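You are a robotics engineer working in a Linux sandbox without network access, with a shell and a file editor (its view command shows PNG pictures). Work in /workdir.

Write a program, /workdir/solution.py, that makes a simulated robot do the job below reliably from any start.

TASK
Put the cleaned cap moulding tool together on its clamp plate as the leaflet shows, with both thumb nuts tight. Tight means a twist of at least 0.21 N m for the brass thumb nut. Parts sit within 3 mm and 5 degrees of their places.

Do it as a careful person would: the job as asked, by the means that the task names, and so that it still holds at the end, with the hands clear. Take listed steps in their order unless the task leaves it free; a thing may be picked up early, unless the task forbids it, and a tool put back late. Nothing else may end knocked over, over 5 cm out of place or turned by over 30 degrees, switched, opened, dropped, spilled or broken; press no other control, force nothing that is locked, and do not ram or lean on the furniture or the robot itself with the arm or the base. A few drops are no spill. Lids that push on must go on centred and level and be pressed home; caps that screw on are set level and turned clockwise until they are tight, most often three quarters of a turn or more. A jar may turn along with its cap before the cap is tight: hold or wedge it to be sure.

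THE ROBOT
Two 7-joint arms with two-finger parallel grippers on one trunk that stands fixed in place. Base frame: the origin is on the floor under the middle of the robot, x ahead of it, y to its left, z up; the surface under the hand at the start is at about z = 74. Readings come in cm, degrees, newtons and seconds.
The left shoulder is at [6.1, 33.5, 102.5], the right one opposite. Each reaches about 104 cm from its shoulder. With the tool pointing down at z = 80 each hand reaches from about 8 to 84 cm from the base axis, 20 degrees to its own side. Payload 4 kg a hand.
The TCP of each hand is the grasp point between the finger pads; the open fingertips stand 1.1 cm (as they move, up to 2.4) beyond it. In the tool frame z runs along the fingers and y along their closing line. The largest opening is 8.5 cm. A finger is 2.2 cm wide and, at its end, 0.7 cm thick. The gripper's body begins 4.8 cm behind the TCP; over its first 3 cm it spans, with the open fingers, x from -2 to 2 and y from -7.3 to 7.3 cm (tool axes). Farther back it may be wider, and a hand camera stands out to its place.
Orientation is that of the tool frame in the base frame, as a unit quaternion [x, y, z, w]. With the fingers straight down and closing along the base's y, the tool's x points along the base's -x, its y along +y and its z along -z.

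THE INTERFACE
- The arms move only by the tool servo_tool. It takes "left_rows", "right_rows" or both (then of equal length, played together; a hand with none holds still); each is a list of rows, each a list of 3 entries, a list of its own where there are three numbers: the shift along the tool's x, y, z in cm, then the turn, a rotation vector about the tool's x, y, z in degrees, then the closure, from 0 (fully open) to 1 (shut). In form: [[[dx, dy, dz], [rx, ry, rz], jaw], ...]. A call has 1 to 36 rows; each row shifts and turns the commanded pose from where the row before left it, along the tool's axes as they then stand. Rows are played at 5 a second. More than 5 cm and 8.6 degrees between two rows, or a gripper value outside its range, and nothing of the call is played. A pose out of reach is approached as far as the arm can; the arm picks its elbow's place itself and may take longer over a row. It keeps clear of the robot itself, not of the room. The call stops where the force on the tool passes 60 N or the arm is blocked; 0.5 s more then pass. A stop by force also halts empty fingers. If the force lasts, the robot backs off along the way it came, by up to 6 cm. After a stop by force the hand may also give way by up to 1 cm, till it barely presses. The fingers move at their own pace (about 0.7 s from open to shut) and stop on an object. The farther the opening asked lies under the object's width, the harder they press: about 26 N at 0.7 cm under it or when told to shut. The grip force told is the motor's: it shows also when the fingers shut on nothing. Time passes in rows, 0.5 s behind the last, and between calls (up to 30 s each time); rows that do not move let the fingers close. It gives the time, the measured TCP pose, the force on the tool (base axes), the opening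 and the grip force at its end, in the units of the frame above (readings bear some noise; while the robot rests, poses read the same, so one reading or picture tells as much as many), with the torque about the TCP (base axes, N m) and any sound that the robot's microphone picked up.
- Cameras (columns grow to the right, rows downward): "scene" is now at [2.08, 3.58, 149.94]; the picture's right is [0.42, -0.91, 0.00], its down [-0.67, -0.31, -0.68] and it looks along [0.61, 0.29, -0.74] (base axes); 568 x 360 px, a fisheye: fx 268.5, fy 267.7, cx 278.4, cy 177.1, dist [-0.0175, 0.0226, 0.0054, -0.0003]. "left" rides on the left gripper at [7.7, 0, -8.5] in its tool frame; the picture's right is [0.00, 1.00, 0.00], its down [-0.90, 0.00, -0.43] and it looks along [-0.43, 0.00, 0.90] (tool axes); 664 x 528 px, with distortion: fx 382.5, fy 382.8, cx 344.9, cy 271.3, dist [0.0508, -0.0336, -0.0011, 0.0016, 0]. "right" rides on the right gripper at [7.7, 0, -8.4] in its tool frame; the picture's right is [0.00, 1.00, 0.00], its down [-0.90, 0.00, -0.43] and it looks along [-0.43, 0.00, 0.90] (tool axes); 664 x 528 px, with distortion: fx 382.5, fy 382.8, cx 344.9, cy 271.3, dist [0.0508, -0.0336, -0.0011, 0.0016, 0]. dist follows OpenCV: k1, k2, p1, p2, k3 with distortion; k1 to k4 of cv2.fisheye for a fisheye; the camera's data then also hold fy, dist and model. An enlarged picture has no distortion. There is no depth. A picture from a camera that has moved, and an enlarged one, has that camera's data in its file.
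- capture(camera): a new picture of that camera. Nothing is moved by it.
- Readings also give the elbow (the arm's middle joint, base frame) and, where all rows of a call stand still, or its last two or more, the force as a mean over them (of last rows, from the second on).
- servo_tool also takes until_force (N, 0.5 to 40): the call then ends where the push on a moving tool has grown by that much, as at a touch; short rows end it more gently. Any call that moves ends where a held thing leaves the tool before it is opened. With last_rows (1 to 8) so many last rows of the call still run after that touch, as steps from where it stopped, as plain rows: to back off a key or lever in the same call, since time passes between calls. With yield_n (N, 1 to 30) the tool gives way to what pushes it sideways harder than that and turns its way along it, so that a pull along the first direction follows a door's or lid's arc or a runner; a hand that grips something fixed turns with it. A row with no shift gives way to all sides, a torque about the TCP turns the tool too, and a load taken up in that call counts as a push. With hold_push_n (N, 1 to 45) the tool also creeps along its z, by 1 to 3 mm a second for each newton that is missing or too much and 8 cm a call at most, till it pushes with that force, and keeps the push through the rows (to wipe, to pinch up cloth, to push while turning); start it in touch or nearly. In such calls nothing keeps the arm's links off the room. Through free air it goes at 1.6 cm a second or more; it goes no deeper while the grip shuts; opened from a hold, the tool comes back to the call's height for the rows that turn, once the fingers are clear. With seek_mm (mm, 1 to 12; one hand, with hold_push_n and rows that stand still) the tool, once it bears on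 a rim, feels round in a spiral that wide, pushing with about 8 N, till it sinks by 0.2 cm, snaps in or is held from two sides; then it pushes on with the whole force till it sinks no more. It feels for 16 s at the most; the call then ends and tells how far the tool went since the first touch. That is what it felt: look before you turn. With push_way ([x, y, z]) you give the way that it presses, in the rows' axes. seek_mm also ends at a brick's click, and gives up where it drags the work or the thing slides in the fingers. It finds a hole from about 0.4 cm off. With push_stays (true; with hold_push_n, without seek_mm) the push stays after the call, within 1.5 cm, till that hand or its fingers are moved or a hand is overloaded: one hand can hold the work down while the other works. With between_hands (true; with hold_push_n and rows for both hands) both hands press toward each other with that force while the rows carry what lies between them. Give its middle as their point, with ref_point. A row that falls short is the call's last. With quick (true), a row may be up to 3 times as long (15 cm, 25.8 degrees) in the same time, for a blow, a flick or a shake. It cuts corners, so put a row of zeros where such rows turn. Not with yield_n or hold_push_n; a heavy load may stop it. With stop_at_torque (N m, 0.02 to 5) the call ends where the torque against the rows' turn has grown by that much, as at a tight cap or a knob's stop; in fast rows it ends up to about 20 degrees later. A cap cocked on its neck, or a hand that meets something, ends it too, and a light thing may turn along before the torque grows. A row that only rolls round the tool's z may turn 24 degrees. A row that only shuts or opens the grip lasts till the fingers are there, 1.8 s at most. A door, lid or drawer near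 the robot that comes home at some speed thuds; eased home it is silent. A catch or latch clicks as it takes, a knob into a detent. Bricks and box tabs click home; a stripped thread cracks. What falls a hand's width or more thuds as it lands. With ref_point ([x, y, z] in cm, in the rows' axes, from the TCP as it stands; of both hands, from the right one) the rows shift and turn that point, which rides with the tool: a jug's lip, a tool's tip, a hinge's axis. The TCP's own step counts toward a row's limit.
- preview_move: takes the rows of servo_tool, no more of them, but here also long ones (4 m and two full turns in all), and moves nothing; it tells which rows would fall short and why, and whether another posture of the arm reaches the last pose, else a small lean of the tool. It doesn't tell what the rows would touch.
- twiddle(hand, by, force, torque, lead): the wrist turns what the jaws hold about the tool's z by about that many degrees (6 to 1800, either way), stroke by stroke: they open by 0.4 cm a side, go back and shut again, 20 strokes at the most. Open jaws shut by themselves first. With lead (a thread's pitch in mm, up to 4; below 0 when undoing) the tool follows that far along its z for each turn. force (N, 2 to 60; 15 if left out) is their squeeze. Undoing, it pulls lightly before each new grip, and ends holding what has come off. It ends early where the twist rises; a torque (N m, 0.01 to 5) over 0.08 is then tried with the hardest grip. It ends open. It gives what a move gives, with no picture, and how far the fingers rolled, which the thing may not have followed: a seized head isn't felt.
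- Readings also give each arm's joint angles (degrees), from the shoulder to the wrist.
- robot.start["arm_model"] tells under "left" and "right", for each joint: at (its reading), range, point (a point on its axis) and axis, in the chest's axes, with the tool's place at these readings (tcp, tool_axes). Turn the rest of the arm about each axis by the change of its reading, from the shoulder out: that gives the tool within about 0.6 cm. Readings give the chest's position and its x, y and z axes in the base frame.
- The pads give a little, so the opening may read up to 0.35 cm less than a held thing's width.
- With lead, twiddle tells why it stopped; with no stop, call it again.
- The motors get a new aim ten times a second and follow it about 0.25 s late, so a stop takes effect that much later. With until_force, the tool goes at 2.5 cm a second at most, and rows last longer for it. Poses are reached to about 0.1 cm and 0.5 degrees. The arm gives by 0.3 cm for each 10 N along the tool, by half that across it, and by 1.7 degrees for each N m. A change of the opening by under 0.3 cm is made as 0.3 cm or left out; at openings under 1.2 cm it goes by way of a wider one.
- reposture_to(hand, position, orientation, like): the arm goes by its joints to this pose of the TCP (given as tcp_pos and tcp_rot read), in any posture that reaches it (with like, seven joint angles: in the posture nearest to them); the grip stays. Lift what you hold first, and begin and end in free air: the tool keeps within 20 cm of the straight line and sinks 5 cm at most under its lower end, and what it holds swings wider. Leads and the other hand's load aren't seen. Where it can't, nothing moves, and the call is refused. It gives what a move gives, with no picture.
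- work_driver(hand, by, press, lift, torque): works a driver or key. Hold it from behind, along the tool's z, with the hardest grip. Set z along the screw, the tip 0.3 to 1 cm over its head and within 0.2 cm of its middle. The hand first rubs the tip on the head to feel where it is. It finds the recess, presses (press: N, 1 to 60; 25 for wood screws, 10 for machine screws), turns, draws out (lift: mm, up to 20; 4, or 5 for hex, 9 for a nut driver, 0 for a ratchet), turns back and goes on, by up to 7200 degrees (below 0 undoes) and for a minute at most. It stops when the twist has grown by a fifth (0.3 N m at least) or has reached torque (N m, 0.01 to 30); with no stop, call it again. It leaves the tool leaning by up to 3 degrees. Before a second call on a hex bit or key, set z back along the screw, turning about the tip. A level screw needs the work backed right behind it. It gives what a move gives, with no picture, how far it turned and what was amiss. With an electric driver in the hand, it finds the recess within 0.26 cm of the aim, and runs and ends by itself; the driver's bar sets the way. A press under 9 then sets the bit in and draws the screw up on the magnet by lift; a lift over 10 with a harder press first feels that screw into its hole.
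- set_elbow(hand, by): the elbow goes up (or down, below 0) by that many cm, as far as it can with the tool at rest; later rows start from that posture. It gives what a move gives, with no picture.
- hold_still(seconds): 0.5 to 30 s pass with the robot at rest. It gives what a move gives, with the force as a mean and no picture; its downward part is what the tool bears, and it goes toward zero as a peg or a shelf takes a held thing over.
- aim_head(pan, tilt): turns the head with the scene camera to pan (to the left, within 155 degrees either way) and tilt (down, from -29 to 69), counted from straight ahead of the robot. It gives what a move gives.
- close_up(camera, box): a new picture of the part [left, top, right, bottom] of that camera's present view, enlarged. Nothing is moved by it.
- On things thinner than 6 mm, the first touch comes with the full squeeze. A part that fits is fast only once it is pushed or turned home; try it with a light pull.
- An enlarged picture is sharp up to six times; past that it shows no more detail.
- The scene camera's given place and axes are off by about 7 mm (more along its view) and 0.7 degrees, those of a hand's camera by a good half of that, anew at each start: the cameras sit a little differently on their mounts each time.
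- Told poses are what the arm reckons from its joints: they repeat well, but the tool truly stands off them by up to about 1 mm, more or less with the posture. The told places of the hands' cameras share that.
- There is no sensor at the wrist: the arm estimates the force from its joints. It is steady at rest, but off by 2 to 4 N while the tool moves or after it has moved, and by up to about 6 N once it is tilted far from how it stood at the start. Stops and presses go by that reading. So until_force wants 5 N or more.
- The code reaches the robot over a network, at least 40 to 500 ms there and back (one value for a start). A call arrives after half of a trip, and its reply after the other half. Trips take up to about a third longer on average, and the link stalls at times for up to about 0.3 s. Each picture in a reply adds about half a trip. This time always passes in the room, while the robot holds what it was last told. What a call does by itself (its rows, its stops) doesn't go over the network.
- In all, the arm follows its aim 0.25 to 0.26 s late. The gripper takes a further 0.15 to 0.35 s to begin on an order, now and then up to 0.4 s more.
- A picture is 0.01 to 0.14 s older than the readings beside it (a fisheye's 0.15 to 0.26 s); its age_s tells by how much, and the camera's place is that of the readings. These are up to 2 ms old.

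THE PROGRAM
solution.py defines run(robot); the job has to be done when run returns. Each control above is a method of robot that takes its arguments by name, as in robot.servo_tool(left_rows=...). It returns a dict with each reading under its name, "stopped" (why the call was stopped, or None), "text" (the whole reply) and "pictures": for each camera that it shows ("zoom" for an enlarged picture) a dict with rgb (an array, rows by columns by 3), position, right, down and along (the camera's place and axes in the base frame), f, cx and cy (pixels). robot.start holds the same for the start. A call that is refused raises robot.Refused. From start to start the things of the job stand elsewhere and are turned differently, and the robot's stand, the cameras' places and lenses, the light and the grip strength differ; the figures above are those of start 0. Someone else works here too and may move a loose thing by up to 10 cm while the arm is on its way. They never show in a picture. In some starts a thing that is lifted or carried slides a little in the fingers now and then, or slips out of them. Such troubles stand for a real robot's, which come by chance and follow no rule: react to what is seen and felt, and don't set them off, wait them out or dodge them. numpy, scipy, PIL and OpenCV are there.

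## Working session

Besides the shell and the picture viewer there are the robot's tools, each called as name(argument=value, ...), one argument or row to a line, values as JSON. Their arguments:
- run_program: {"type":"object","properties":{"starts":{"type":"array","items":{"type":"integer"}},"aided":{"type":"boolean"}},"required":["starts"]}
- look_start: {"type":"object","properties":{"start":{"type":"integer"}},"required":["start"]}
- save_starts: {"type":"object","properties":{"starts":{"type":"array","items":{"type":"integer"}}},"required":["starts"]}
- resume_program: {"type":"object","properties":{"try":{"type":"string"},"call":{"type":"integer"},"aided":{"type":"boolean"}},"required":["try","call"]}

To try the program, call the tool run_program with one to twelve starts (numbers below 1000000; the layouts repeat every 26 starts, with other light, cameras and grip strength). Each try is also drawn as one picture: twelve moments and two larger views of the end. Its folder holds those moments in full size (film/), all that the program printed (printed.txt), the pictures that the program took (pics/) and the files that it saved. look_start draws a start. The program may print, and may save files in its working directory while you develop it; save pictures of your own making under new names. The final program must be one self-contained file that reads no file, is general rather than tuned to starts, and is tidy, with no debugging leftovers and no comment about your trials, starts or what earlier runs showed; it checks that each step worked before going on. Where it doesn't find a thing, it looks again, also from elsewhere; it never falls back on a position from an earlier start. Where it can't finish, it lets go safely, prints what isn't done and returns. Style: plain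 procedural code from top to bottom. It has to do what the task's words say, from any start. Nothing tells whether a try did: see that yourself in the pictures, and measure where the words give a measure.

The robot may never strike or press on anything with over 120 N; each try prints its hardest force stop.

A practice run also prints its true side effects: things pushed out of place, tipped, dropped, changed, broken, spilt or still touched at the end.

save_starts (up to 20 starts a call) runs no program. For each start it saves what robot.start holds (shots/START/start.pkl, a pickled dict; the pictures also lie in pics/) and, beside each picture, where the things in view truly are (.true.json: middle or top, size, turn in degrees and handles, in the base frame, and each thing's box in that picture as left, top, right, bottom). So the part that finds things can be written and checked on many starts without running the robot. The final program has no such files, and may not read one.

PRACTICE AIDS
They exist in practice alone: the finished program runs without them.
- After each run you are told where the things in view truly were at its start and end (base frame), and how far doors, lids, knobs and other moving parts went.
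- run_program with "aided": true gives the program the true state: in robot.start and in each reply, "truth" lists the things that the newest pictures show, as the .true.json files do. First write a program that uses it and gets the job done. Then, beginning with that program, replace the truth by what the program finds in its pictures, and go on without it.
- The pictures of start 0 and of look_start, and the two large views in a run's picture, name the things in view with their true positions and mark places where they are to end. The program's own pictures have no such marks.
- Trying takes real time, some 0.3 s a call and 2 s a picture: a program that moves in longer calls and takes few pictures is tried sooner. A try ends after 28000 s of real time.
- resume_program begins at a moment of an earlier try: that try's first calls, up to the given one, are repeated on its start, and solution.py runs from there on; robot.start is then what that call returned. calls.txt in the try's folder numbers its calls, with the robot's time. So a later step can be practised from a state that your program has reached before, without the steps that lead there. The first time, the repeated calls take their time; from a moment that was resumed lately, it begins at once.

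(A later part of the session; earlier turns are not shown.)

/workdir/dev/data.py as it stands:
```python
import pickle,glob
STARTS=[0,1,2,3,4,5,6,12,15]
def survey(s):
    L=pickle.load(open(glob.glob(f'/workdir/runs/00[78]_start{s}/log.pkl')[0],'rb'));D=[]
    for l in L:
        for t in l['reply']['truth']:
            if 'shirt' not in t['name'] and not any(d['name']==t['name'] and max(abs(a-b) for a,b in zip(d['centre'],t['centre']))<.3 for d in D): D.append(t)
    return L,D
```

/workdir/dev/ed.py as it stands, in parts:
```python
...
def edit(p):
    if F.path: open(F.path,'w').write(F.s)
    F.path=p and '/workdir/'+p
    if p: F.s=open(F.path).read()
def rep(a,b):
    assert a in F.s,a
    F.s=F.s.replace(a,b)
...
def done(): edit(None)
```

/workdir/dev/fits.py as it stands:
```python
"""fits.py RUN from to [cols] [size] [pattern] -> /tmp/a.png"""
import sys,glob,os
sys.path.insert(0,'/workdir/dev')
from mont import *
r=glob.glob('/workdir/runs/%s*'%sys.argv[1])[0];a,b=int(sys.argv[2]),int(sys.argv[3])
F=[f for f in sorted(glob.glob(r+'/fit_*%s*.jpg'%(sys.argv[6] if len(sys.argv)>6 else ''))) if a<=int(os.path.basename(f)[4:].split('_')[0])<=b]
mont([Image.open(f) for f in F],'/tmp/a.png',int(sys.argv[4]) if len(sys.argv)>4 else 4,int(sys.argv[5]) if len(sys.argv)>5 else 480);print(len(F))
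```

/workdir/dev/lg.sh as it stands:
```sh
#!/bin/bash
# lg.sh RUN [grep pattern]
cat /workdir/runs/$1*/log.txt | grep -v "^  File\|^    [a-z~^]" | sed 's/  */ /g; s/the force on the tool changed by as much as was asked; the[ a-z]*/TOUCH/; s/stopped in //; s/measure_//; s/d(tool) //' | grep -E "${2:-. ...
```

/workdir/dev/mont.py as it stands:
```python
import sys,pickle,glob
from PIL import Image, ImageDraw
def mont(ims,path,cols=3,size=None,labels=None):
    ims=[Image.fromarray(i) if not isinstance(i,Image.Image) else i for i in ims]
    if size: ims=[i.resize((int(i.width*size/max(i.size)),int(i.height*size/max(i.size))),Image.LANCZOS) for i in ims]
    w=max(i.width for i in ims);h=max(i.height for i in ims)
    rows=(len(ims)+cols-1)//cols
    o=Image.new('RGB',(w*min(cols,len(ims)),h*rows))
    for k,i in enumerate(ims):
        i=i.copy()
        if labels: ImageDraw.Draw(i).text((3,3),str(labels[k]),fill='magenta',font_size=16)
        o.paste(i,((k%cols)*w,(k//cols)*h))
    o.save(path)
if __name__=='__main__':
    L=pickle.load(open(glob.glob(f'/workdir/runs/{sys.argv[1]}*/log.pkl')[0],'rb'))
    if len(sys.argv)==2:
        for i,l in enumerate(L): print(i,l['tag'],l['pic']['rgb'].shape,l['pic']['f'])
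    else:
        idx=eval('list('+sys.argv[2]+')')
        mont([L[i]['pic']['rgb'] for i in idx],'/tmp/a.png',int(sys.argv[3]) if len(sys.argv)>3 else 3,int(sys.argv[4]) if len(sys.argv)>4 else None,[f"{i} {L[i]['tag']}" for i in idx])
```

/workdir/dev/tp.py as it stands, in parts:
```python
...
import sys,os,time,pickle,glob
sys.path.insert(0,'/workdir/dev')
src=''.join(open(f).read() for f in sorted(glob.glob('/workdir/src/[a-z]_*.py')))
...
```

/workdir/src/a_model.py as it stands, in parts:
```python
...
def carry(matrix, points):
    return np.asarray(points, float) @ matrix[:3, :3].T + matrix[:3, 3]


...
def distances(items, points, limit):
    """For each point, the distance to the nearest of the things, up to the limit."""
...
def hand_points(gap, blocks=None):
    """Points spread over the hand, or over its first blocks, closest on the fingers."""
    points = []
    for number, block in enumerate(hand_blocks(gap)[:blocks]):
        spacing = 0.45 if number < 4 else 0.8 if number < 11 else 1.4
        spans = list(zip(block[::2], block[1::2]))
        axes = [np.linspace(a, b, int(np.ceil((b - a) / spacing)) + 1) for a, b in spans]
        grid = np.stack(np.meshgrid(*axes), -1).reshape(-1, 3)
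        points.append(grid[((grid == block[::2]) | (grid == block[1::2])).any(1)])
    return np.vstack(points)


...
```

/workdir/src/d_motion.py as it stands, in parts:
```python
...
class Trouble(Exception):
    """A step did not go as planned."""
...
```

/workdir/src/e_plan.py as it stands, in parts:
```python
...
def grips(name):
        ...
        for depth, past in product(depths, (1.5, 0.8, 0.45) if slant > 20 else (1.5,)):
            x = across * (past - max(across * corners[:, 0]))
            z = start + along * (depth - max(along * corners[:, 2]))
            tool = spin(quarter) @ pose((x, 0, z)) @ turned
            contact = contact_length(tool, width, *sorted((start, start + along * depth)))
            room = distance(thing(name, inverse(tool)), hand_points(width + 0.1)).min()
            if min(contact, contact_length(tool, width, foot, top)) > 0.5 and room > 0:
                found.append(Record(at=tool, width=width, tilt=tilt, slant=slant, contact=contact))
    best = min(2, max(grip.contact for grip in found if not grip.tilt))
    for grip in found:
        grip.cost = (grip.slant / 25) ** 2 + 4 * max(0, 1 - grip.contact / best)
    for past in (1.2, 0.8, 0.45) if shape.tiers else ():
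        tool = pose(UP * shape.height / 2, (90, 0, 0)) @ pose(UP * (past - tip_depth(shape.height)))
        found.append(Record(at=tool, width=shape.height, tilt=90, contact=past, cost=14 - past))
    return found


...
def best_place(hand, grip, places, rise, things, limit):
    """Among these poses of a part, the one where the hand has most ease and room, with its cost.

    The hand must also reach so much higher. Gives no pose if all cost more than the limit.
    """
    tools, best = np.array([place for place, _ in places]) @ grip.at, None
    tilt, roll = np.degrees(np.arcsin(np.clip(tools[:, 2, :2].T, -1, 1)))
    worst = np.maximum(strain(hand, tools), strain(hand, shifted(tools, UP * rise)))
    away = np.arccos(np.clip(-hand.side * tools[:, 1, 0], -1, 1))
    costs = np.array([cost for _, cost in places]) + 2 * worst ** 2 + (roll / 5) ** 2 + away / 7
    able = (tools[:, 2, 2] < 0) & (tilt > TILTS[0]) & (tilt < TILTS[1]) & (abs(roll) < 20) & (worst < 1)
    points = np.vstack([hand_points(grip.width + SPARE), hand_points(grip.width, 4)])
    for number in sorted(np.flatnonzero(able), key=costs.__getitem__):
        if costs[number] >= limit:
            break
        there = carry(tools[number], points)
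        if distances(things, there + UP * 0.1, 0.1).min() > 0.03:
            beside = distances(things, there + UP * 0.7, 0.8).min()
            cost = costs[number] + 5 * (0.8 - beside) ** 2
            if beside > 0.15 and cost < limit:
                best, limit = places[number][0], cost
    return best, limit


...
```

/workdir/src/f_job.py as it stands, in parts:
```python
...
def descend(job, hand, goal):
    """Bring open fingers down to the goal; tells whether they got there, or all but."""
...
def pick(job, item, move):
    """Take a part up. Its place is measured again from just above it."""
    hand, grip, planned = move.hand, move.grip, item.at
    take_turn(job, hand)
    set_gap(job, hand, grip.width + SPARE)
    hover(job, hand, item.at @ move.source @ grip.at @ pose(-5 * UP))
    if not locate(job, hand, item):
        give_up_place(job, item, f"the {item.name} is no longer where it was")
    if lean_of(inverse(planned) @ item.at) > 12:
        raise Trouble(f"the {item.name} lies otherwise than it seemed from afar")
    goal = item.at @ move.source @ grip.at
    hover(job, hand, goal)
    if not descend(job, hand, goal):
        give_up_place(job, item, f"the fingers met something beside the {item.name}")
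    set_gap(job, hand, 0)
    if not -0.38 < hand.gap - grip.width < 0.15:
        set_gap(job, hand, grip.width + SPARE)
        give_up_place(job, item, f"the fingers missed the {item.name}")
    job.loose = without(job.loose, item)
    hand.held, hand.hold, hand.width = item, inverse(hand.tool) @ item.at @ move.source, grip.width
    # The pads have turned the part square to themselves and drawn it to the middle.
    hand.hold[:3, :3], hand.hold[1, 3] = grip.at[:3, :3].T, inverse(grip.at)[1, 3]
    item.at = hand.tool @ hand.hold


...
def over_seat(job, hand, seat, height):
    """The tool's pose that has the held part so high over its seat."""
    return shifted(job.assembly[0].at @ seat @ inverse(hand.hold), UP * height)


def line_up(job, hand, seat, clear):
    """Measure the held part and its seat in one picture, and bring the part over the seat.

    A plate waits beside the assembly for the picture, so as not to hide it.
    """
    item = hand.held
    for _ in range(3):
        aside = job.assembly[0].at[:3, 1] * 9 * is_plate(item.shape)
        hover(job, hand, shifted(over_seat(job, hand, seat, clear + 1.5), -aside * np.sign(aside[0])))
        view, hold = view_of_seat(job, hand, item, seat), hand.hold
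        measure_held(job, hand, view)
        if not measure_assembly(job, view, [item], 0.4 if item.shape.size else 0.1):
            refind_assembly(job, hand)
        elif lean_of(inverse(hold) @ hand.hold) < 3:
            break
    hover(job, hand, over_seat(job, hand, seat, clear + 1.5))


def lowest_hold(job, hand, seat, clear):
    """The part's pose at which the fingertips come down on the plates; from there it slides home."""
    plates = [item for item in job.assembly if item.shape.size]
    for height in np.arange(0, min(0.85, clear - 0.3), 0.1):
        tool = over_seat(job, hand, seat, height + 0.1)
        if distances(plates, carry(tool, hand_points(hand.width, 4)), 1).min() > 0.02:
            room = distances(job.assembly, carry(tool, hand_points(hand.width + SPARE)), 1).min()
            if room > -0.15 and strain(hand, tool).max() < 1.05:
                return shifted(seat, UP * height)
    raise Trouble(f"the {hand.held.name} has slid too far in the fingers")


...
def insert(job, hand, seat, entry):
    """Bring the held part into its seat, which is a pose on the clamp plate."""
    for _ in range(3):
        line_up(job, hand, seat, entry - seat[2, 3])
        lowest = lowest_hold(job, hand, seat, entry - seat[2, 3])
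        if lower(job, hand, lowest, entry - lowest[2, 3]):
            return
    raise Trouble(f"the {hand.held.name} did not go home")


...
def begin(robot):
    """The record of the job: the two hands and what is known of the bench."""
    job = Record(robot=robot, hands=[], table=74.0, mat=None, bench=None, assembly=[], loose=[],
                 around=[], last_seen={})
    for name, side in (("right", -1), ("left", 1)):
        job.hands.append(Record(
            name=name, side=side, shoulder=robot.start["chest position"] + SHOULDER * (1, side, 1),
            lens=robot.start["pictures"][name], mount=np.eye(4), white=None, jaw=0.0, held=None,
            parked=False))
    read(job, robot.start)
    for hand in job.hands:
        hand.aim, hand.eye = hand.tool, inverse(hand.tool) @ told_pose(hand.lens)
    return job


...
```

```bash
cd /workdir; bash dev/lg.sh 014_start3 | head -24; cat dev/tail.py; cat dev/drop.py
```

```text
 36 45.3 survey repl(52,3)0.93 capl(73,28)0.97 ejpl(54,29)0.90 copl(63,28)0.90 ribl(56,15)0.96 ribl(53,-9)0.93 lori(60,-25)0.95 cain(60,-20)0.86 cain(69,-30)0.84 thnu(53,-22)0.92 thnu(46,-34 L49)0.64 stri(67,-25)0.94 stri(78,-25 L51)0.65 resp(72,-25)0.87 resp(
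 36 45.3 == part 1 riser block -9.0 cpu 25
 36 45.3 PICK riser block [53.36 -8.69 77.13] lean 0 left cost 1.0 [187.9 20. ] -> [64.2 -5.8 80.9 89.9 20. 0. ]
 39 74.0 fit locate riser block q0.77 [0. 0.01 0.03] r [ 0.02 0.13 -0.02] px/cm 68
 41 78.1 res [ 0.04 0.02 -0.08] [ 0.09 -0.18 0.11] F [ 0.8 -0.6 1.5]
 42 80.0 gap 5.6 w 5.6 hold err [-0.03 0. -0.1 ] elbow [ 21.19 2.7 127.4 ] J [64.4, 53.2, 27.4, 79.8, -7.3, 39.2, -52.1]
 44 84.0 fit held riser block q0.85 [-0.07 0.04 0.03] r [-0.05 -0.64 0.13] px/cm 69
 44 84.0 fit held riser block q0.87 [ 0.06 0.05 -0.1 ] r [-0.06 -0.09 0.08] px/cm 68
 44 84.0 hold moved [-0.09 0.04 0.02] [-0.05 -0.64 0.13]
 44 84.0 fit assembly clamp plate q0.54 [-0.02 -0.01 0.01] r [-0. -0. 0.01] px/cm 31
 46 87.5 res [-0.01 -0.03 -0.04] [-0.06 -0.31 0.09] F [-0.3 0.8 0.8]
 48 99.2 res [-0.05 0.02 0.32] [-0.05 -0. -0.05] F [-1. -2.6 2.1]
 48 99.2 release riser block in frame [-8.98 0.05 1.47] F [-1. -2.6 2.1] gap 5.6
 51 103.2 fit height_over_seat clamp plate q0.74 [ 0.05 0.01 -0.06] r [ 0. 0. -0.01] px/cm 59
 51 103.2 fit height_over_seat riser block q0.92 [-0.03 0.01 -0.02] r [ 0.07 -0.1 -0.09] px/cm 78
 51 103.2 SEAT riser block 0.007399632424608171
 51 103.2 == part 2 riser block 9.0 cpu 26
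 51 103.2 PICK riser block [56.09 14.6 77.1 ] lean 0 left cost 0.8 [177.6 0. ] -> [64.2 12. 81.1 89.9 0. 0. ]
 54 108.7 fit locate riser block q0.89 [-0.05 -0.01 0.03] r [ 0. -0.06 -0.45] px/cm 65
 56 112.4 res [ 0.05 0.03 -0.03] [0. 0.28 0.03] F [1.3 0.4 1.6]
 57 114.8 gap 5.6 w 5.6 hold err [-0.03 0. -0.08] elbow [ 33.62 20.4 131.69] J [25.6, 45.9, 9.4, 86.8, -9.0, 48.1, -11.1]
 59 118.7 fit held riser block q0.89 [-0.05 0.03 -0.04] r [-0.02 -0.03 0.02] px/cm 53
 59 118.7 fit held riser block q0.89 [ 0.01 0.03 -0.04] r [-0.01 -0.04 0.02] px/cm 53
 59 118.7 hold moved [-0.05 0.03 -0.04] [-0.02 -0.03 0.02]


# ================= dev tail (never in the final file) =================
import pickle as _pk, time as _tm, traceback as _tb
_D = Record(n=0, log=open("log.txt", "w", buffering=1), k=0, t=0, views=[], job=None, tag='')
np.set_printoptions(suppress=True, precision=2, linewidth=170)
import builtins
def _log(*a): builtins.print('%4d %6.1f' % (_D.n, _D.t), *a, file=_D.log)
class _Proxy:
    def __init__(s, r): s.r = r; s.start = r.start; s.Refused = r.Refused
    def __getattr__(s, name):
        def f(**k):
            _D.n += 1
            r = getattr(s.r, name)(**k); _D.t = r.get('time', _D.t); _D.reply = r
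            if r['stopped'] or name in ('twiddle',) or 'seek_mm' in k or 'hold_push_n' in k:
                h = 'left' if 'left_rows' in k or k.get('hand') == 'left' else 'right'
                _log('   ', name, {a: b for a, b in k.items() if 'rows' not in a and a != 'push_way'}, 'STOP', (r['stopped'] or '')[:90].replace('the force on the tool changed by as much as was asked; the comm','touch'), '| F', r[h + '_ft_force'], 'M', r[h + '_moment'], 'z', r[h + '_tcp_pos'], 'gap', r[h + '_finger_gap'],
                     '|', ' / '.join(l for l in r['text'].split('\n') if not l.startswith(('left_', 'right_', 'chest', 'head', 'time', 'left joints', 'right joints', 'stopped in')))[:300])
            return r
        return f
def _draw(v, items, blockers, tag):
    im = np.ascontiguousarray(v.rgb.copy())
    for it in items:
        P, _ = seen_edges(v, [it], [b for b in list(items) + list(blockers) if b is not it] + finger_things(v.tool, v.gap))
        for u in project(v, P) if len(P) else []: cv2.circle(im, tuple(np.round(u * 16).astype(int).tolist()), 12, (255, 0, 255), -1, cv2.LINE_AA, 4)
    cv2.putText(im, tag, (4, 16), 0, .55, (255, 0, 0), 2)
    cv2.imwrite('fit_%03d_%s.jpg' % (_D.n, tag.split()[0]), im[..., ::-1], [1, 88])
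def _slim(v): return dict(hand=v.hand.name, mount=v.hand.mount, white=v.hand.white, tool=v.tool, gap=v.gap, told=v.told, f=v.f, centre=v.centre, png=cv2.imencode('.webp', v.rgb, [cv2.IMWRITE_WEBP_QUALITY, 95])[1])
_refine = refine
def refine(views, items, slack, blockers=(), reach=0.1, frame=None):
    import sys
    who = sys._getframe(1).f_code.co_name
    change, score = _refine(views, items, slack, blockers, reach, frame)
    if who != 'match':
        c = middle(items[0]); d = carry(change, c) - c; r = turn_of(change); F = views[0].tool[:3, :3]
        _log('  fit %-16s %-14s q%.2f d(tool)' % (who, items[0].name, score), d @ F, 'r', r @ F, 'px/cm %d' % scale_at(views[0], c))
        _pk.dump(dict(view=_slim(views[0]), items=[(i.name, i.at) for i in items], blockers=[(i.name, i.at) for i in blockers if i.name in SHAPES], slack=slack, change=change, who=who, frame=frame), open('fit_%03d_%s.pkl' % (_D.n, who), 'wb'))
        if DRAW: _draw(views[0], moved(items, change), blockers, '%s %s %.2f' % (who, items[0].name, score))
    return change, score
def _wrap(name, before=None, after=None):
    g = globals()[name]
    def f(*a, **k):
        if before: before(*a, **k)
        r = g(*a, **k)
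        if after: after(r, *a, **k)
        return r
    globals()[name] = f
def _co(hand, T): return np.round(coordinates(hand, T), 1)
_wrap('pick', lambda job, item, m: _log('PICK', item.name, middle(item), 'lean %.0f' % lean_of(item.at), m.hand.name, 'cost %.1f k%.1f t%d' % (m.cost, m.grip.contact, m.grip.tilt), _co(m.hand, item.at @ m.source @ m.grip.at)[3:5], '->', _co(m.hand, m.goal @ m.grip.at)),
      lambda r, job, item, m: _log('  gap', m.hand.gap, 'w', m.grip.width, 'hold err', (m.hand.hold @ m.grip.at)[:3, 3], 'elbow', m.hand.elbow, 'J', _D.reply.get(m.hand.name + '_joint angles')))
_wrap('release', lambda job, hand: _log('  release', hand.held.name, 'in frame', carry(inverse(job.assembly[0].at), hand.held.at[:3, 3]), 'F', hand.force, 'gap', hand.gap))
_wrap('survey', None, lambda r, job: _log('survey', ' '.join('%s(%.0f,%.0f%s)%.2f' % (''.join(w[:2] for w in i.name.split()), *middle(i)[:2], ' L%d' % lean_of(i.at) if lean_of(i.at) > 3 else '', i.merit) for i in job.loose), 'clamp', job.assembly[0].at[:3, 3], turn_of(job.assembly[0].at)))
def _res(r, job, hand, goal, step, **k):
    if RES and not r and step < 1: _log('   res', (hand.tool[:3, 3] - goal[:3, 3]), turn_of(hand.tool @ inverse(goal)), 'F', hand.force)
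_wrap('glide', None, _res)
_print = builtins.print
def print(*a, **k):
    if 'file' not in k: _log('PRINT', *a)
    _print(*a, **k)
_wrap('search', lambda job, name: _log('SEARCH', name, job.last_seen.get(name)), lambda r, job, name: _log('  found', [(middle(i), round(lean_of(i.at)), round(i.merit, 2)) for i in job.loose if i.name == name]))
_wrap('inspect', None, lambda r, job, name, p: _log('  INSPECT', p[:3, 3], r and (middle(r), round(lean_of(r.at)), round(r.score, 2), round(r.merit, 2))))
_wrap('lowest_hold', None, lambda r, job, hand, seat, c: r[2, 3] > seat[2, 3] and _log('  stand-off', round(r[2, 3] - seat[2, 3], 2)))
_sweep = sweep
def sweep(*a, **k):
    V = _sweep(*a, **k); _pk.dump([_slim(v) for v in V], open('sweep_%03d.pkl' % _D.n, 'wb')); return V
_search = search
def search(job, name):
    robot, job.robot = job.robot, None
    _pk.dump((job, name), open('search_%03d.pkl' % _D.n, 'wb')); job.robot = robot
    return _search(job, name)
_wrap('height_over_seat', None, lambda r, *a: _log('  SEAT', a[2], r))
_wrap('set_down', lambda job, hand, g: _log('SETDOWN', hand.held.name, g[:3, 3], 'lean %.0f' % lean_of(g)))
_wrap('measure_held', lambda job, hand, v: setattr(_D, 'hold', hand.hold), lambda r, job, hand, v: _log('  hold moved', hand.hold[:3, 3] - _D.hold[:3, 3], turn_of(hand.hold @ inverse(_D.hold))))
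def _save(job, name, seat, *a):
    _D.k += 1; _log('== part', _D.k, name, seat[0, 3], 'cpu %.0f' % _tm.process_time())
    robot, job.robot = job.robot, None
    _pk.dump((job, _D.n), open('job_%02d.pkl' % _D.k, 'wb')); job.robot = robot
_wrap('fit_part', _save)
_run, _begin, _survey, _fit = run, begin, survey, fit_part
def begin(robot):
    if not RESUME: return _begin(robot)
    import glob
    job, _D.n = _pk.load(open(glob.glob('/workdir/runs/%s/job_%02d.pkl' % RESUME)[0], 'rb')); job.robot = robot
    if 'left_tcp_pos' in robot.start: read(job, robot.start)
    for h in job.hands: h.aim = getattr(h, 'aim', h.tool)
    if not isinstance(job.last_seen, dict): job.last_seen = {}
    for i in job.loose + job.assembly: i.shape = SHAPES[i.name]
    return job
def survey(job):
    if not RESUME: _survey(job)
def fit_part(job, name, seat, *a):
    if (RESUME and _D.k + 1 < RESUME[1]) or _D.k >= LAST: _D.k += 1; return True
    return _fit(job, name, seat, *a)
def run(robot):
    try: _run(_Proxy(robot))
    except BaseException as e:
        _log(_tb.format_exc()); print('ERR', repr(e))
    _log('end cpu %.0f' % _tm.process_time())

# dev stress test: let parts fall once each, to exercise the recovery
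_rng = None; _dropped = set(); _line_up0 = line_up; _fit0 = fit_part
def line_up(job, hand, seat, clear):
    global _rng
    if _rng is None: _rng = np.random.default_rng(int(abs(job.assembly[0].at[:3, 3].sum()) * 1000))
    item = hand.held
    if _D.k not in _dropped:
        _dropped.add(_D.k)
        if _rng.random() < (0.3 if item.shape.size else 0.85):
            mode = _rng.choice(['route', 'route', 'over'])
            goal = over_seat(job, hand, seat, clear + 1.5)
            if is_plate(item.shape):
                aside = job.assembly[0].at[:3, 1] * 9; goal = shifted(goal, -aside * np.sign(aside[0]))
            path = route(job, hand, [coordinates(hand, hand.aim), coordinates(hand, goal)], 0)
            n = len(path) if mode == 'over' else int(_rng.integers(2, len(path)))
            play(job, hand, path[:n])
            _log('DROP', item.name, mode, n, len(path), middle(item))
            job.last_seen[item.name], hand.held = middle(item), None
            hand.jaw = 1 - (hand.width + 0.5) / FULL_GAP
            play(job, hand, (path[n:n + 3] + [path[-1]] * 3)[:3] if n < len(path) - 3 else [hand.aim] * 2)
            raise Trouble('dropped on purpose')
    return _line_up0(job, hand, seat, clear)
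def fit_part(job, name, seat, entry):
    try: _fit0(job, name, seat, entry)
    except Trouble as t:
        _log('FAILED', name, t)
        if SHAPES[name].size: raise
        let_go(job); job.loose = [i for i in job.loose if i.name != name or lean_of(i.at) < 10]
        COUNTS[name] -= 1
```

```bash
cd /workdir; ls runs/015_start28 | head -40; python dev/fits.py 015_start28 44 54 3 520
```

```text
calls.txt
film
film.png
fit_040_locate.jpg
fit_040_locate.pkl
fit_045_measure_assembly.jpg
fit_045_measure_assembly.pkl
fit_045_measure_held.jpg
fit_045_measure_held.pkl
fit_051_measure_held.jpg
fit_051_measure_held.pkl
fit_054_measure_assembly.jpg
fit_054_measure_assembly.pkl
fit_054_measure_held.jpg
fit_054_measure_held.pkl
fit_060_measure_held.jpg
fit_060_measure_held.pkl
fit_063_measure_assembly.jpg
fit_063_measure_assembly.pkl
fit_063_measure_held.jpg
fit_063_measure_held.pkl
fit_069_measure_held.jpg
fit_069_measure_held.pkl
fit_077_locate.jpg
fit_077_locate.pkl
fit_082_measure_assembly.jpg
fit_082_measure_assembly.pkl
fit_082_measure_held.jpg
fit_082_measure_held.pkl
fit_088_measure_held.jpg
fit_088_measure_held.pkl
fit_091_measure_assembly.jpg
fit_091_measure_assembly.pkl
fit_091_measure_held.jpg
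fit_091_measure_held.pkl
fit_097_measure_held.jpg
fit_097_measure_held.pkl
fit_100_measure_assembly.jpg
fit_100_measure_assembly.pkl
fit_100_measure_held.jpg
5
```

View /tmp/a.png

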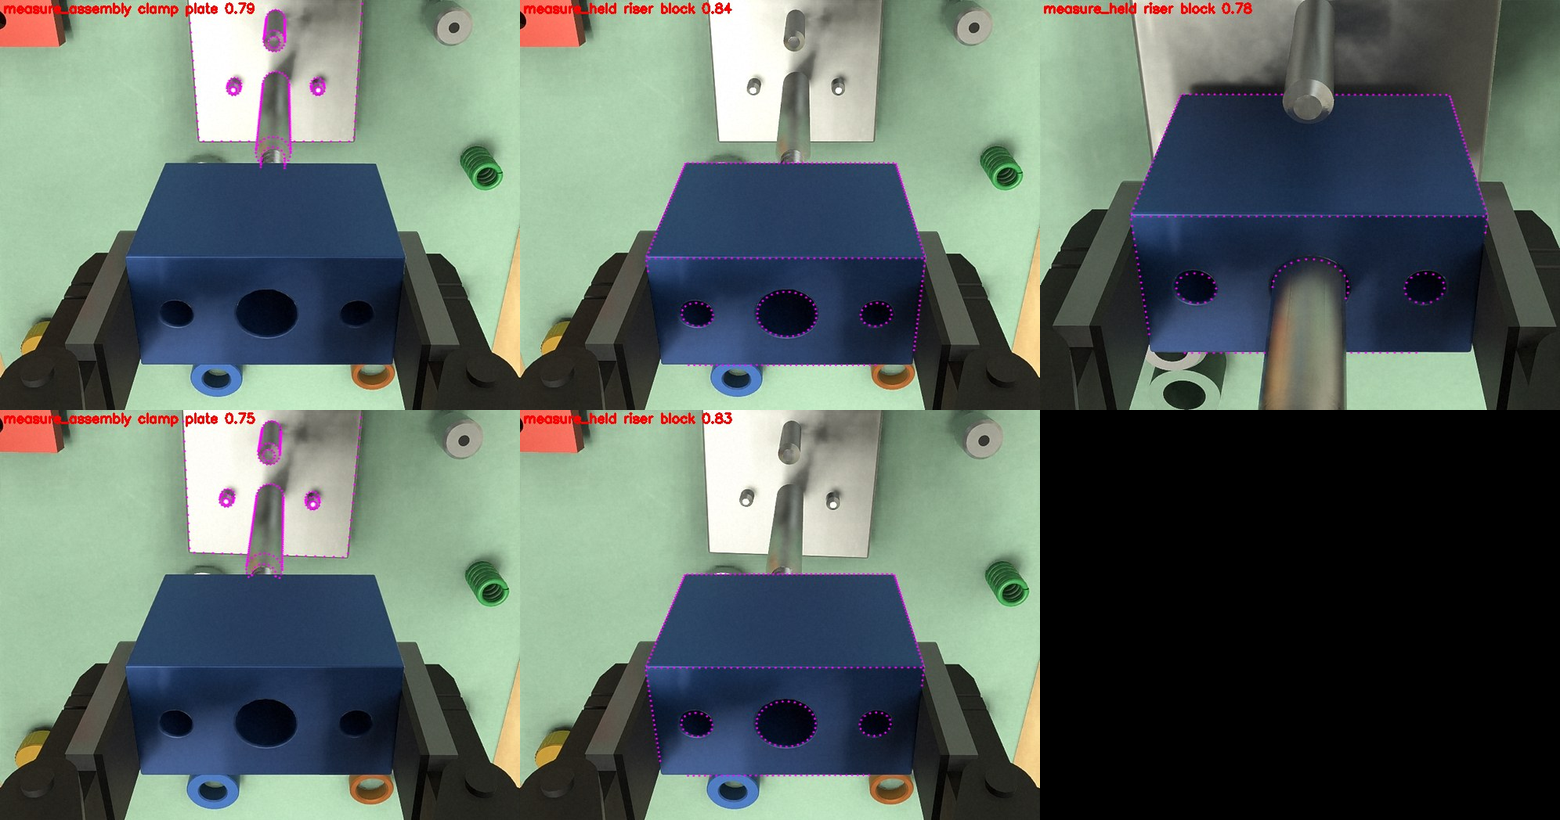

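```bash
cd /workdir; cat dev/ed.py; cat src/d_motion.py
```

```text
"""tiny edit helper: from ed import *; edit('src/x.py'); rep(a,b); between(a,b,new); done()"""
class F: path=None; s=''
def edit(p):
    if F.path: open(F.path,'w').write(F.s)
    F.path=p and '/workdir/'+p
    if p: F.s=open(F.path).read()
def rep(a,b):
    assert a in F.s,a
    F.s=F.s.replace(a,b)
def span(a,b,new):
    i=F.s.index(a);j=F.s.index(b,i+1) if b else len(F.s);F.s=F.s[:i]+new+F.s[j:]
def done(): edit(None)
# ------------------------------------------------------------------- moving

DOWN = pose(turn=(0, 180, 0))
SHOULDER, UPPER_ARM, FOREARM, WRIST = np.array([6.07, 33.5, 0]), 42.08, 31.43, 30.95
FULL_GAP = 8.5
HEADROOM = 1.4  # kept between what travels and what stands on the bench


class Trouble(Exception):
    """A step did not go as planned."""


def hand_pose(position, angles):
    """The tool's pose for a yaw, tilt and roll. A positive tilt raises the camera's side."""
    turn = Rotation.from_euler("ZYX", angles, degrees=True)
    return pose(position, turn.as_rotvec(degrees=True)) @ DOWN


def coordinates(hand, tool):
    """Position, yaw, tilt and roll of the tool, the yaw counted within the wrist's range."""
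    yaw, tilt, roll = Rotation.from_matrix((tool @ DOWN)[:3, :3]).as_euler("ZYX", degrees=True)
    x, y, _ = carry(tool, -WRIST * UP) - hand.shoulder
    heading = np.degrees(np.arctan2(y, x))
    return np.r_[tool[:3, 3], heading + hand.side * (hand.side * (yaw - heading) % 360), tilt, roll]


def strain(hand, tools):
    """How near the arm comes to its limits at each of the tool's poses: 0 at ease, 1 at a limit."""
    tools = np.reshape(tools, (-1, 4, 4))
    arm = tools[:, :3, 3] - WRIST * tools[:, :3, 2] - hand.shoulder
    reach = np.linalg.norm(arm, axis=1)
    way = arm / reach[:, None]
    along = np.clip((UPPER_ARM ** 2 - FOREARM ** 2 + reach ** 2) / (2 * reach), 0, UPPER_ARM)[:, None]
    up = (UP - way * way[:, 2:]) / np.hypot(way[:, :1], way[:, 1:2])
    elbow = along * way + np.sqrt(UPPER_ARM ** 2 - along ** 2) * up
    x, y, z = np.einsum("ni,nij->jn", arm - elbow, tools[:, :3, :3])
    bend, roll = np.degrees([np.arctan2(np.hypot(x, y), z), np.abs(np.arctan2(y, x))])
    return np.max([0 * reach, (reach - 67) / 6, (42 - reach) / 10, (roll - 115) / 45,
                   (bend - 95) / 18, (45 - bend) / 27], axis=0)


def read(job, reply):
    """Take over the readings of a reply, and give the reason if its call was stopped."""
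    for hand in job.hands:
        turn = Rotation.from_quat(reply[hand.name + "_tcp_rot"]).as_rotvec(degrees=True)
        hand.tool = pose(reply[hand.name + "_tcp_pos"], turn)
        hand.gap = reply[hand.name + "_finger_gap"]
        hand.force = np.array(reply[hand.name + "_ft_force"])
        hand.elbow = np.array(reply[hand.name + "_elbow"])
        if hand.held:
            hand.held.at = hand.tool @ hand.hold
    return reply["stopped"]


def play(job, hand, poses, **options):
    """Take the tool through these poses; gives the reason if it was stopped on the way.

    Rows count from the commanded pose, so that is tracked as the hand's aim.
    """
    for first in range(0, len(poses), 36):
        stretch = poses[first:first + 36]
        steps = [inverse(a) @ b for a, b in zip([hand.aim] + stretch, stretch)]
        options[hand.name + "_rows"] = [[step[:3, 3].tolist(), turn_of(step).tolist(), hand.jaw]
                                        for step in steps]
        stopped = read(job, job.robot.servo_tool(**options))
        drift = inverse(stretch[-1]) @ hand.tool
        if stopped or np.linalg.norm(drift[:3, 3]) > 0.2 or np.linalg.norm(turn_of(drift)) > 0.7:
            hand.aim = hand.tool
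        else:
            gain = 0.3 * (len(stretch) > 2)
            hand.aim = stretch[-1] @ pose(gain * drift[:3, 3], gain * turn_of(drift))
        if hand.held and (hand.gap < hand.width - 0.6 or "left the tool" in (stopped or "")):
            lost, hand.held = hand.held, None
            job.last_seen[lost.name] = middle(lost)
            raise Trouble(f"the {lost.name} slipped out of the fingers")
        if stopped:
            return stopped
    return None


def between(start, end, step):
    """Coordinates from just after the start to the end, no farther apart than one row may go."""
    way = end - start
    count = int(max(np.linalg.norm(way[:3]) / step, np.abs(way[3:]).sum() / 8) + 1)
    return [start + way * number / count for number in range(1, count + 1)]


def poses_of(path):
    return [hand_pose(point[:3], point[3:]) for point in path]


def glide(job, hand, goal, step, **options):
    """Move the tool straight to the goal, so many cm a row."""
    path = between(coordinates(hand, hand.aim), coordinates(hand, goal), step)
    return play(job, hand, poses_of(path), **options)


def set_gap(job, hand, gap):
    hand.jaw = float(np.clip(1 - gap / FULL_GAP, 0, 1))
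    play(job, hand, [hand.aim])


def standing(job):
    """Everything that the hands must keep clear of."""
    table = thing("table", pose((60, 0, job.table - 4)), solid("wood", (120, 240, 4)))
    return [table, job.mat or table] + job.assembly + job.loose + job.around


def body(item):
    """Points spread over a thing, also across its faces."""
    inner = grid((*item.shape.half, 0), 0.8)
    faces = carry(item.at, np.vstack([inner + UP * 0.05, inner + UP * (item.shape.height - 0.05)]))
    return np.vstack([hull(item), faces[distance(item, faces) < 0]])


def headroom(points, things):
    """How far the points must be raised to pass over the things."""
    lift = 0.0
    while (short := HEADROOM - distances(things, points + UP * lift, HEADROOM).min()) > 0.05:
        lift += max(short, 0.5)
    return lift


def route(job, hand, corners, extra):
    """A path over the bench by way of these corners, clear of all that is known to stand there.

    Away from its ends it also passes over low things that are not known, and by so much extra.
    """
    points, things = hand_points(hand.gap)[::2], standing(job)
    if hand.held:
        points = np.vstack([points, body(thing(hand.held.name, hand.hold))])
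    track = [corners[0]]
    for corner in corners[1:]:
        track += between(track[-1], corner, 3.0 if hand.held else 4.0)
    track, needed = np.array(track), []
    for point, tool in zip(track, poses_of(track)):
        there = carry(tool, points)
        lift = headroom(there, things)
        if min(np.linalg.norm(point[:2] - end[:2]) for end in track[[0, -1]]) > 2.5:
            lift = max(lift, job.table + (4.2 if hand.held else 8.5) - there[:, 2].min()) + extra
        needed.append(point[2] + lift)
    ridge = np.minimum(np.maximum.accumulate(needed), np.maximum.accumulate(needed[::-1])[::-1])
    track[:, 2] = np.maximum(ridge, np.maximum(np.r_[ridge[1:], 0], np.r_[0, ridge[:-1]]))
    path = between(corners[0], track[0], 1.0)
    for point in track[1:]:
        path += between(path[-1], point, 4.8)
    return poses_of(path + between(path[-1], np.r_[track[-1, :2], needed[-1], track[-1, 3:]], 1.5))


def hover(job, hand, goal):
    """Bring the tool to the goal, or to as little above it as keeps everything clear."""
    for extra in (0, 4, 8):
        start, end = coordinates(hand, hand.aim), coordinates(hand, goal)
        nearer = (start + end) / 2
        nearer[:2] = (2 * nearer[:2] + (40, 25 * hand.side)) / 3
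        path = route(job, hand, [start, end], extra)
        if strain(hand, path).max() > 1.1:
            path = min(path, route(job, hand, [start, nearer, end], extra),
                       key=lambda path: np.maximum(strain(hand, path) - 1, 0).sum())
        stopped = play(job, hand, path)
        if not stopped:
            return
    raise Trouble(f"the {hand.name} arm was stopped: {stopped}")


def take_turn(job, hand):
    """Park the other hand at its own side of the bench, so that this one can work."""
    for other in job.hands:
        if other is not hand and not other.parked:
            park(job, other)
    hand.parked = False


def park(job, hand):
    hover(job, hand, hand_pose((45, 45 * hand.side, job.table + 26), (90 * hand.side, 0, 0)))
    hand.parked = True


def look(job, hand, points=None):
    """A view from the hand's camera, enlarged around these points if they fill little of it."""
    size, box = np.array(hand.lens["rgb"].shape[1::-1]), None
    if points is not None:
        local = carry(inverse(hand.tool @ hand.eye @ hand.mount), points)
        pixels = (hand.lens["cx"], hand.lens["cy"]) + hand.lens["f"] * local[:, :2] / local[:, 2:]
        half = size / 2 * max(np.max((np.ptp(pixels, axis=0) + 40) / size), 1 / 5)
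        centre = np.clip((pixels.min(0) + pixels.max(0)) / 2, half + 1, size - half - 1)
        if half[0] < 0.36 * size[0]:
            box = np.r_[centre - half, centre + half].astype(int).tolist()
    if box:
        picture = job.robot.close_up(camera=hand.name, box=box)["pictures"]["zoom"]
    else:
        picture = job.robot.capture(camera=hand.name)["pictures"][hand.name]
    return make_view(picture, hand, hand.tool, hand.gap)
```

```bash
cd /workdir; cat > /tmp/e.py <<'EOF'
import sys; sys.path.insert(0,'/workdir/dev')
from ed import *
edit('src/a_model.py')
rep('''    """Points spread over the hand, or over its first blocks, closest on the fingers."""''','''    """Points spread over the hand, or over its first blocks, closest on fingers and palm."""''')
rep("spacing = 0.45 if number < 4 else 0.8 if number < 11 else 1.4","spacing = 0.45 if number in (0, 1, 2, 3, 10) else 0.8 if number < 10 else 1.4")
edit('src/e_plan.py')
rep("best = min(2, max(grip.contact","best = min(1.5, max(grip.contact")
rep('''    able = (tools''','''    for failed in hand.failed:
        costs += 3 * (np.abs(tools - failed) < (0.25, 0.25, 0.25, 1.2)).all(axis=(1, 2))
    able = (tools''')
rep('''    The hand must also reach so much higher. Gives no pose if all cost more than the limit.
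''','''    The hand must also reach so much higher, and shuns poses in which it has failed before.
    Gives no pose if all cost more than the limit.
''')
edit('src/f_job.py')
rep('''    if not descend(job, hand, goal):
        give_up''','''    if not descend(job, hand, goal):
        hand.failed.append(goal)
        give_up''')
rep('''    """The part's pose at which the fingertips come down on the plates; from there it slides home."""
    plates = [item for item in job.assembly if item.shape.size]
''','''    """The part's pose at which the hand comes down on the assembly; from there it slides home."""
    below = [item for item in job.assembly if item.shape.size or item.name == "pillar"]
''')
rep("distances(plates, carry(tool, hand_points(hand.width, 4)), 1)","distances(below, carry(tool, hand_points(hand.width)), 1)")
rep('''    for _ in range(3):
        line_up(job, hand, seat, entry - seat[2, 3])''','''    for _ in range(2):
        line_up(job, hand, seat, entry - seat[2, 3])''')
rep('''    raise Trouble(f"the {hand.held.name} did not go home")''','''    hand.failed.append(over_seat(job, hand, seat, 0))
    raise Trouble(f"the {hand.held.name} did not go home")''')
rep('''held=None,
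            parked=False))''','''held=None,
            parked=False, failed=[]))''')
done()
EOF
python /tmp/e.py; sed -i "s/    for h in job.hands: h.aim = getattr(h, 'aim', h.tool)/    for h in job.hands: h.aim = getattr(h, 'aim', h.tool); h.failed = getattr(h, 'failed', [])/" dev/tail.py; cat dev/tp.py; cat dev/build.py
```

```text
"""offline planner test: plans every step on surveyed layouts"""
import sys,os,time,pickle,glob
sys.path.insert(0,'/workdir/dev')
src=''.join(open(f).read() for f in sorted(glob.glob('/workdir/src/[a-z]_*.py')))
exec(compile(src,'sol','exec'))
from data import *
np.set_printoptions(suppress=True,precision=1,linewidth=170)
def tcp(r,h): return pose(r[h+'_tcp_pos'],Rotation.from_quat(r[h+'_tcp_rot']).as_rotvec(degrees=True))
def surveyed(s):
    f=f'/tmp/job{s}.pkl'
    if os.path.exists(f): return pickle.load(open(f,'rb'))
    global sweep_bench
    job=begin(Record(start=pickle.load(open(f'/workdir/shots/{s}/start.pkl','rb'))));L,D=survey_log(s)
    H={h.name:h for h in job.hands}
    sweep_bench=lambda job,*a:[make_view(l['pic'],H[l['hand']],tcp(l['last'],l['hand']),l['last'][l['hand']+'_finger_gap']) for l in L]
    SURVEY(job);job.robot=None;pickle.dump(job,open(f,'wb'));return job
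survey_log=survey;g={};exec(compile(src,'sol','exec'),globals());SURVEY=survey
def desc(m,item):
    a=coordinates(m.hand,item.at@m.source@m.grip.at);b=coordinates(m.hand,m.goal@m.grip.at)
    return '%s c%.1f(g%.1f k%.1f) y%d t%d>y%d t%d'%(m.hand.name[0],m.cost,m.grip.cost,m.grip.contact,a[3],round(a[4]),b[3],round(b[4]))
if __name__=='__main__':
  for s in eval(sys.argv[1]):
    job=surveyed(s);print('start',s);T=time.time()
    for name,seats,level,entry in STEPS:
        for x in seats:
            seat=pose((x,0,level));o='';t=time.time();cost=0
            for k in range(4):
                item=choose(job,name,seat)[0]
                ways=ways_to_take(job,item);m=plan_seating(job,item,ways,seat,entry)
                if m: o+=' '+desc(m,item);cost+=m.cost;break
                m=plan_relay(job,item,ways);cost+=10
                if not m: o+=' NO PLAN';break
                o+=' RELAY '+desc(m,item)+' to %s lean %d;'%(m.goal[:3,3],lean_of(m.goal))
                item.at=m.goal if lean_of(m.goal)>45 else resting(thing(name,pose(m.goal[:3,3])@spin(coordinates(m.hand,m.goal@DOWN)[3])),hull(thing(name,m.goal))[:,2].min())
            if cost>float(sys.argv[2]): print('  %-15s %.1fs %s'%(name,time.time()-t,middle(item)),o)
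            job.loose=[i for i in job.loose if i is not item];item.at=job.assembly[0].at@seat;job.assembly.append(item)
    print('  total %.0fs'%(time.time()-T))
"""build.py [final] [resume=RUN:PART] [last=N] [nodraw] [extra=file]"""
import sys,glob,pickle
s=''.join(open(f).read() for f in sorted(glob.glob('/workdir/src/[a-z]_*.py')))
o=dict((a.split('=')+[True])[:2] for a in sys.argv[1:])
if 'final' not in o:
    R=None
    if 'resume' in o:
        r,k=o['resume'].split(':');R=(r+'*',int(k));f=glob.glob('/workdir/runs/%s/job_%02d.pkl'%R)[0]
        print('resume try',f.split('/')[3],'call',pickle.load(open(f,'rb'))[1])
    s+='\nRESUME=%r;LAST=%s;DRAW=%s;RES=%s\n'%(R,o.get('last',99),'nodraw' not in o,'res' in o)
    if 'extra' in o: s+=open(o['extra']).read()
    s+=open('/workdir/dev/tail.py').read()
compile(s,'s','exec');open('/workdir/solution.py','w').write(s)
```

```bash
cd /workdir; sed -i "s/    if os.path.exists(f): return pickle.load(open(f,'rb'))/    if os.path.exists(f):\n        job=pickle.load(open(f,'rb'))\n        for h in job.hands: h.failed=[]\n        return job/" dev/tp.py; OMP_NUM_THREADS=1 python dev/tp.py "[2]" -1 2>&1 | tail -30
```

```text
start 2
  riser block     1.7s [ 54.9 -14.1  77.1]  r c0.3(g0.1 k1.5) y-153 t0>y-89 t0
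  riser block     2.2s [55.7 15.9 77.1]  l c0.3(g0.1 k1.5) y175 t0>y90 t0
  ejector plate   0.9s [53.7 28.4 76.4]  l c0.7(g0.0 k1.4) y89 t0>y90 t0
  ejector pin     0.8s [ 74.  -30.8  78.3]  r c0.3(g0.2 k1.9) y-119 t10>y-89 t10
  ejector pin     1.0s [ 74.  -19.9  78.3]  r c0.3(g0.2 k2.1) y-120 t10>y-119 t10
  retainer plate  0.7s [52.2  3.  76.3]  l c0.5(g0.0 k1.2) y89 t0>y90 t0
  return spring   3.1s [ 74.  -25.4  76.1]  r c1.3(g0.1 k1.5) y-89 t0>y-89 t0
  return spring   5.1s [ 74.4 -10.5  76.1]  r c3.0(g1.8 k1.4) y-104 t30>y-89 t30
  core plate      1.0s [63.2 28.4 76.7]  l c0.1(g0.0 k1.6) y89 t0>y90 t0
  core insert     5.0s [ 67.2 -20.   76.1]  r c0.6(g0.0 k1.3) y-90 t0>y-89 t0
  core insert     7.3s [ 60.5 -11.7  76.1]  r c1.1(g0.5 k1.2) y-90 t10>y-119 t10
  stripper ring   2.4s [ 43.1 -37.9  74.3]  r c2.9(g1.9 k0.8) y-164 t-10>y-44 t-10
  stripper ring   2.6s [ 70.1 -25.3  75.5]  r c2.6(g1.9 k0.8) y-90 t10>y-119 t10
  cavity plate    0.7s [73.  28.5 77. ]  l c0.1(g0.0 k1.7) y89 t0>y90 t0
  sprue bush      4.6s [71.4 -2.9 76.7]  r c0.9(g0.5 k1.3) y-179 t10>y-104 t10
  cavity insert   1.5s [ 83.1 -23.6  74.8]  r c2.1(g1.2 k1.2) y-149 t20>y-89 t20
  cavity insert   1.8s [ 60.4 -20.   76.2]  r c1.2(g0.5 k1.3) y-90 t10>y-134 t10
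  locating ring   3.5s [ 60.4 -25.4  75.7]  r c1.9(g1.7 k0.9) y-89 t10>y-89 t10
  thumb nut       1.7s [ 73.2 -39.2  74.6]  r c0.2(g0.0 k1.5) y-120 t0>y-89 t0
  thumb nut       2.1s [ 50.5 -22.8  75.9]  l c1.7(g0.0 k1.5) y90 t0>y90 t0
  total 50s
```

```bash
cd /workdir; python dev/build.py last=18
```

```text
(no output)
```

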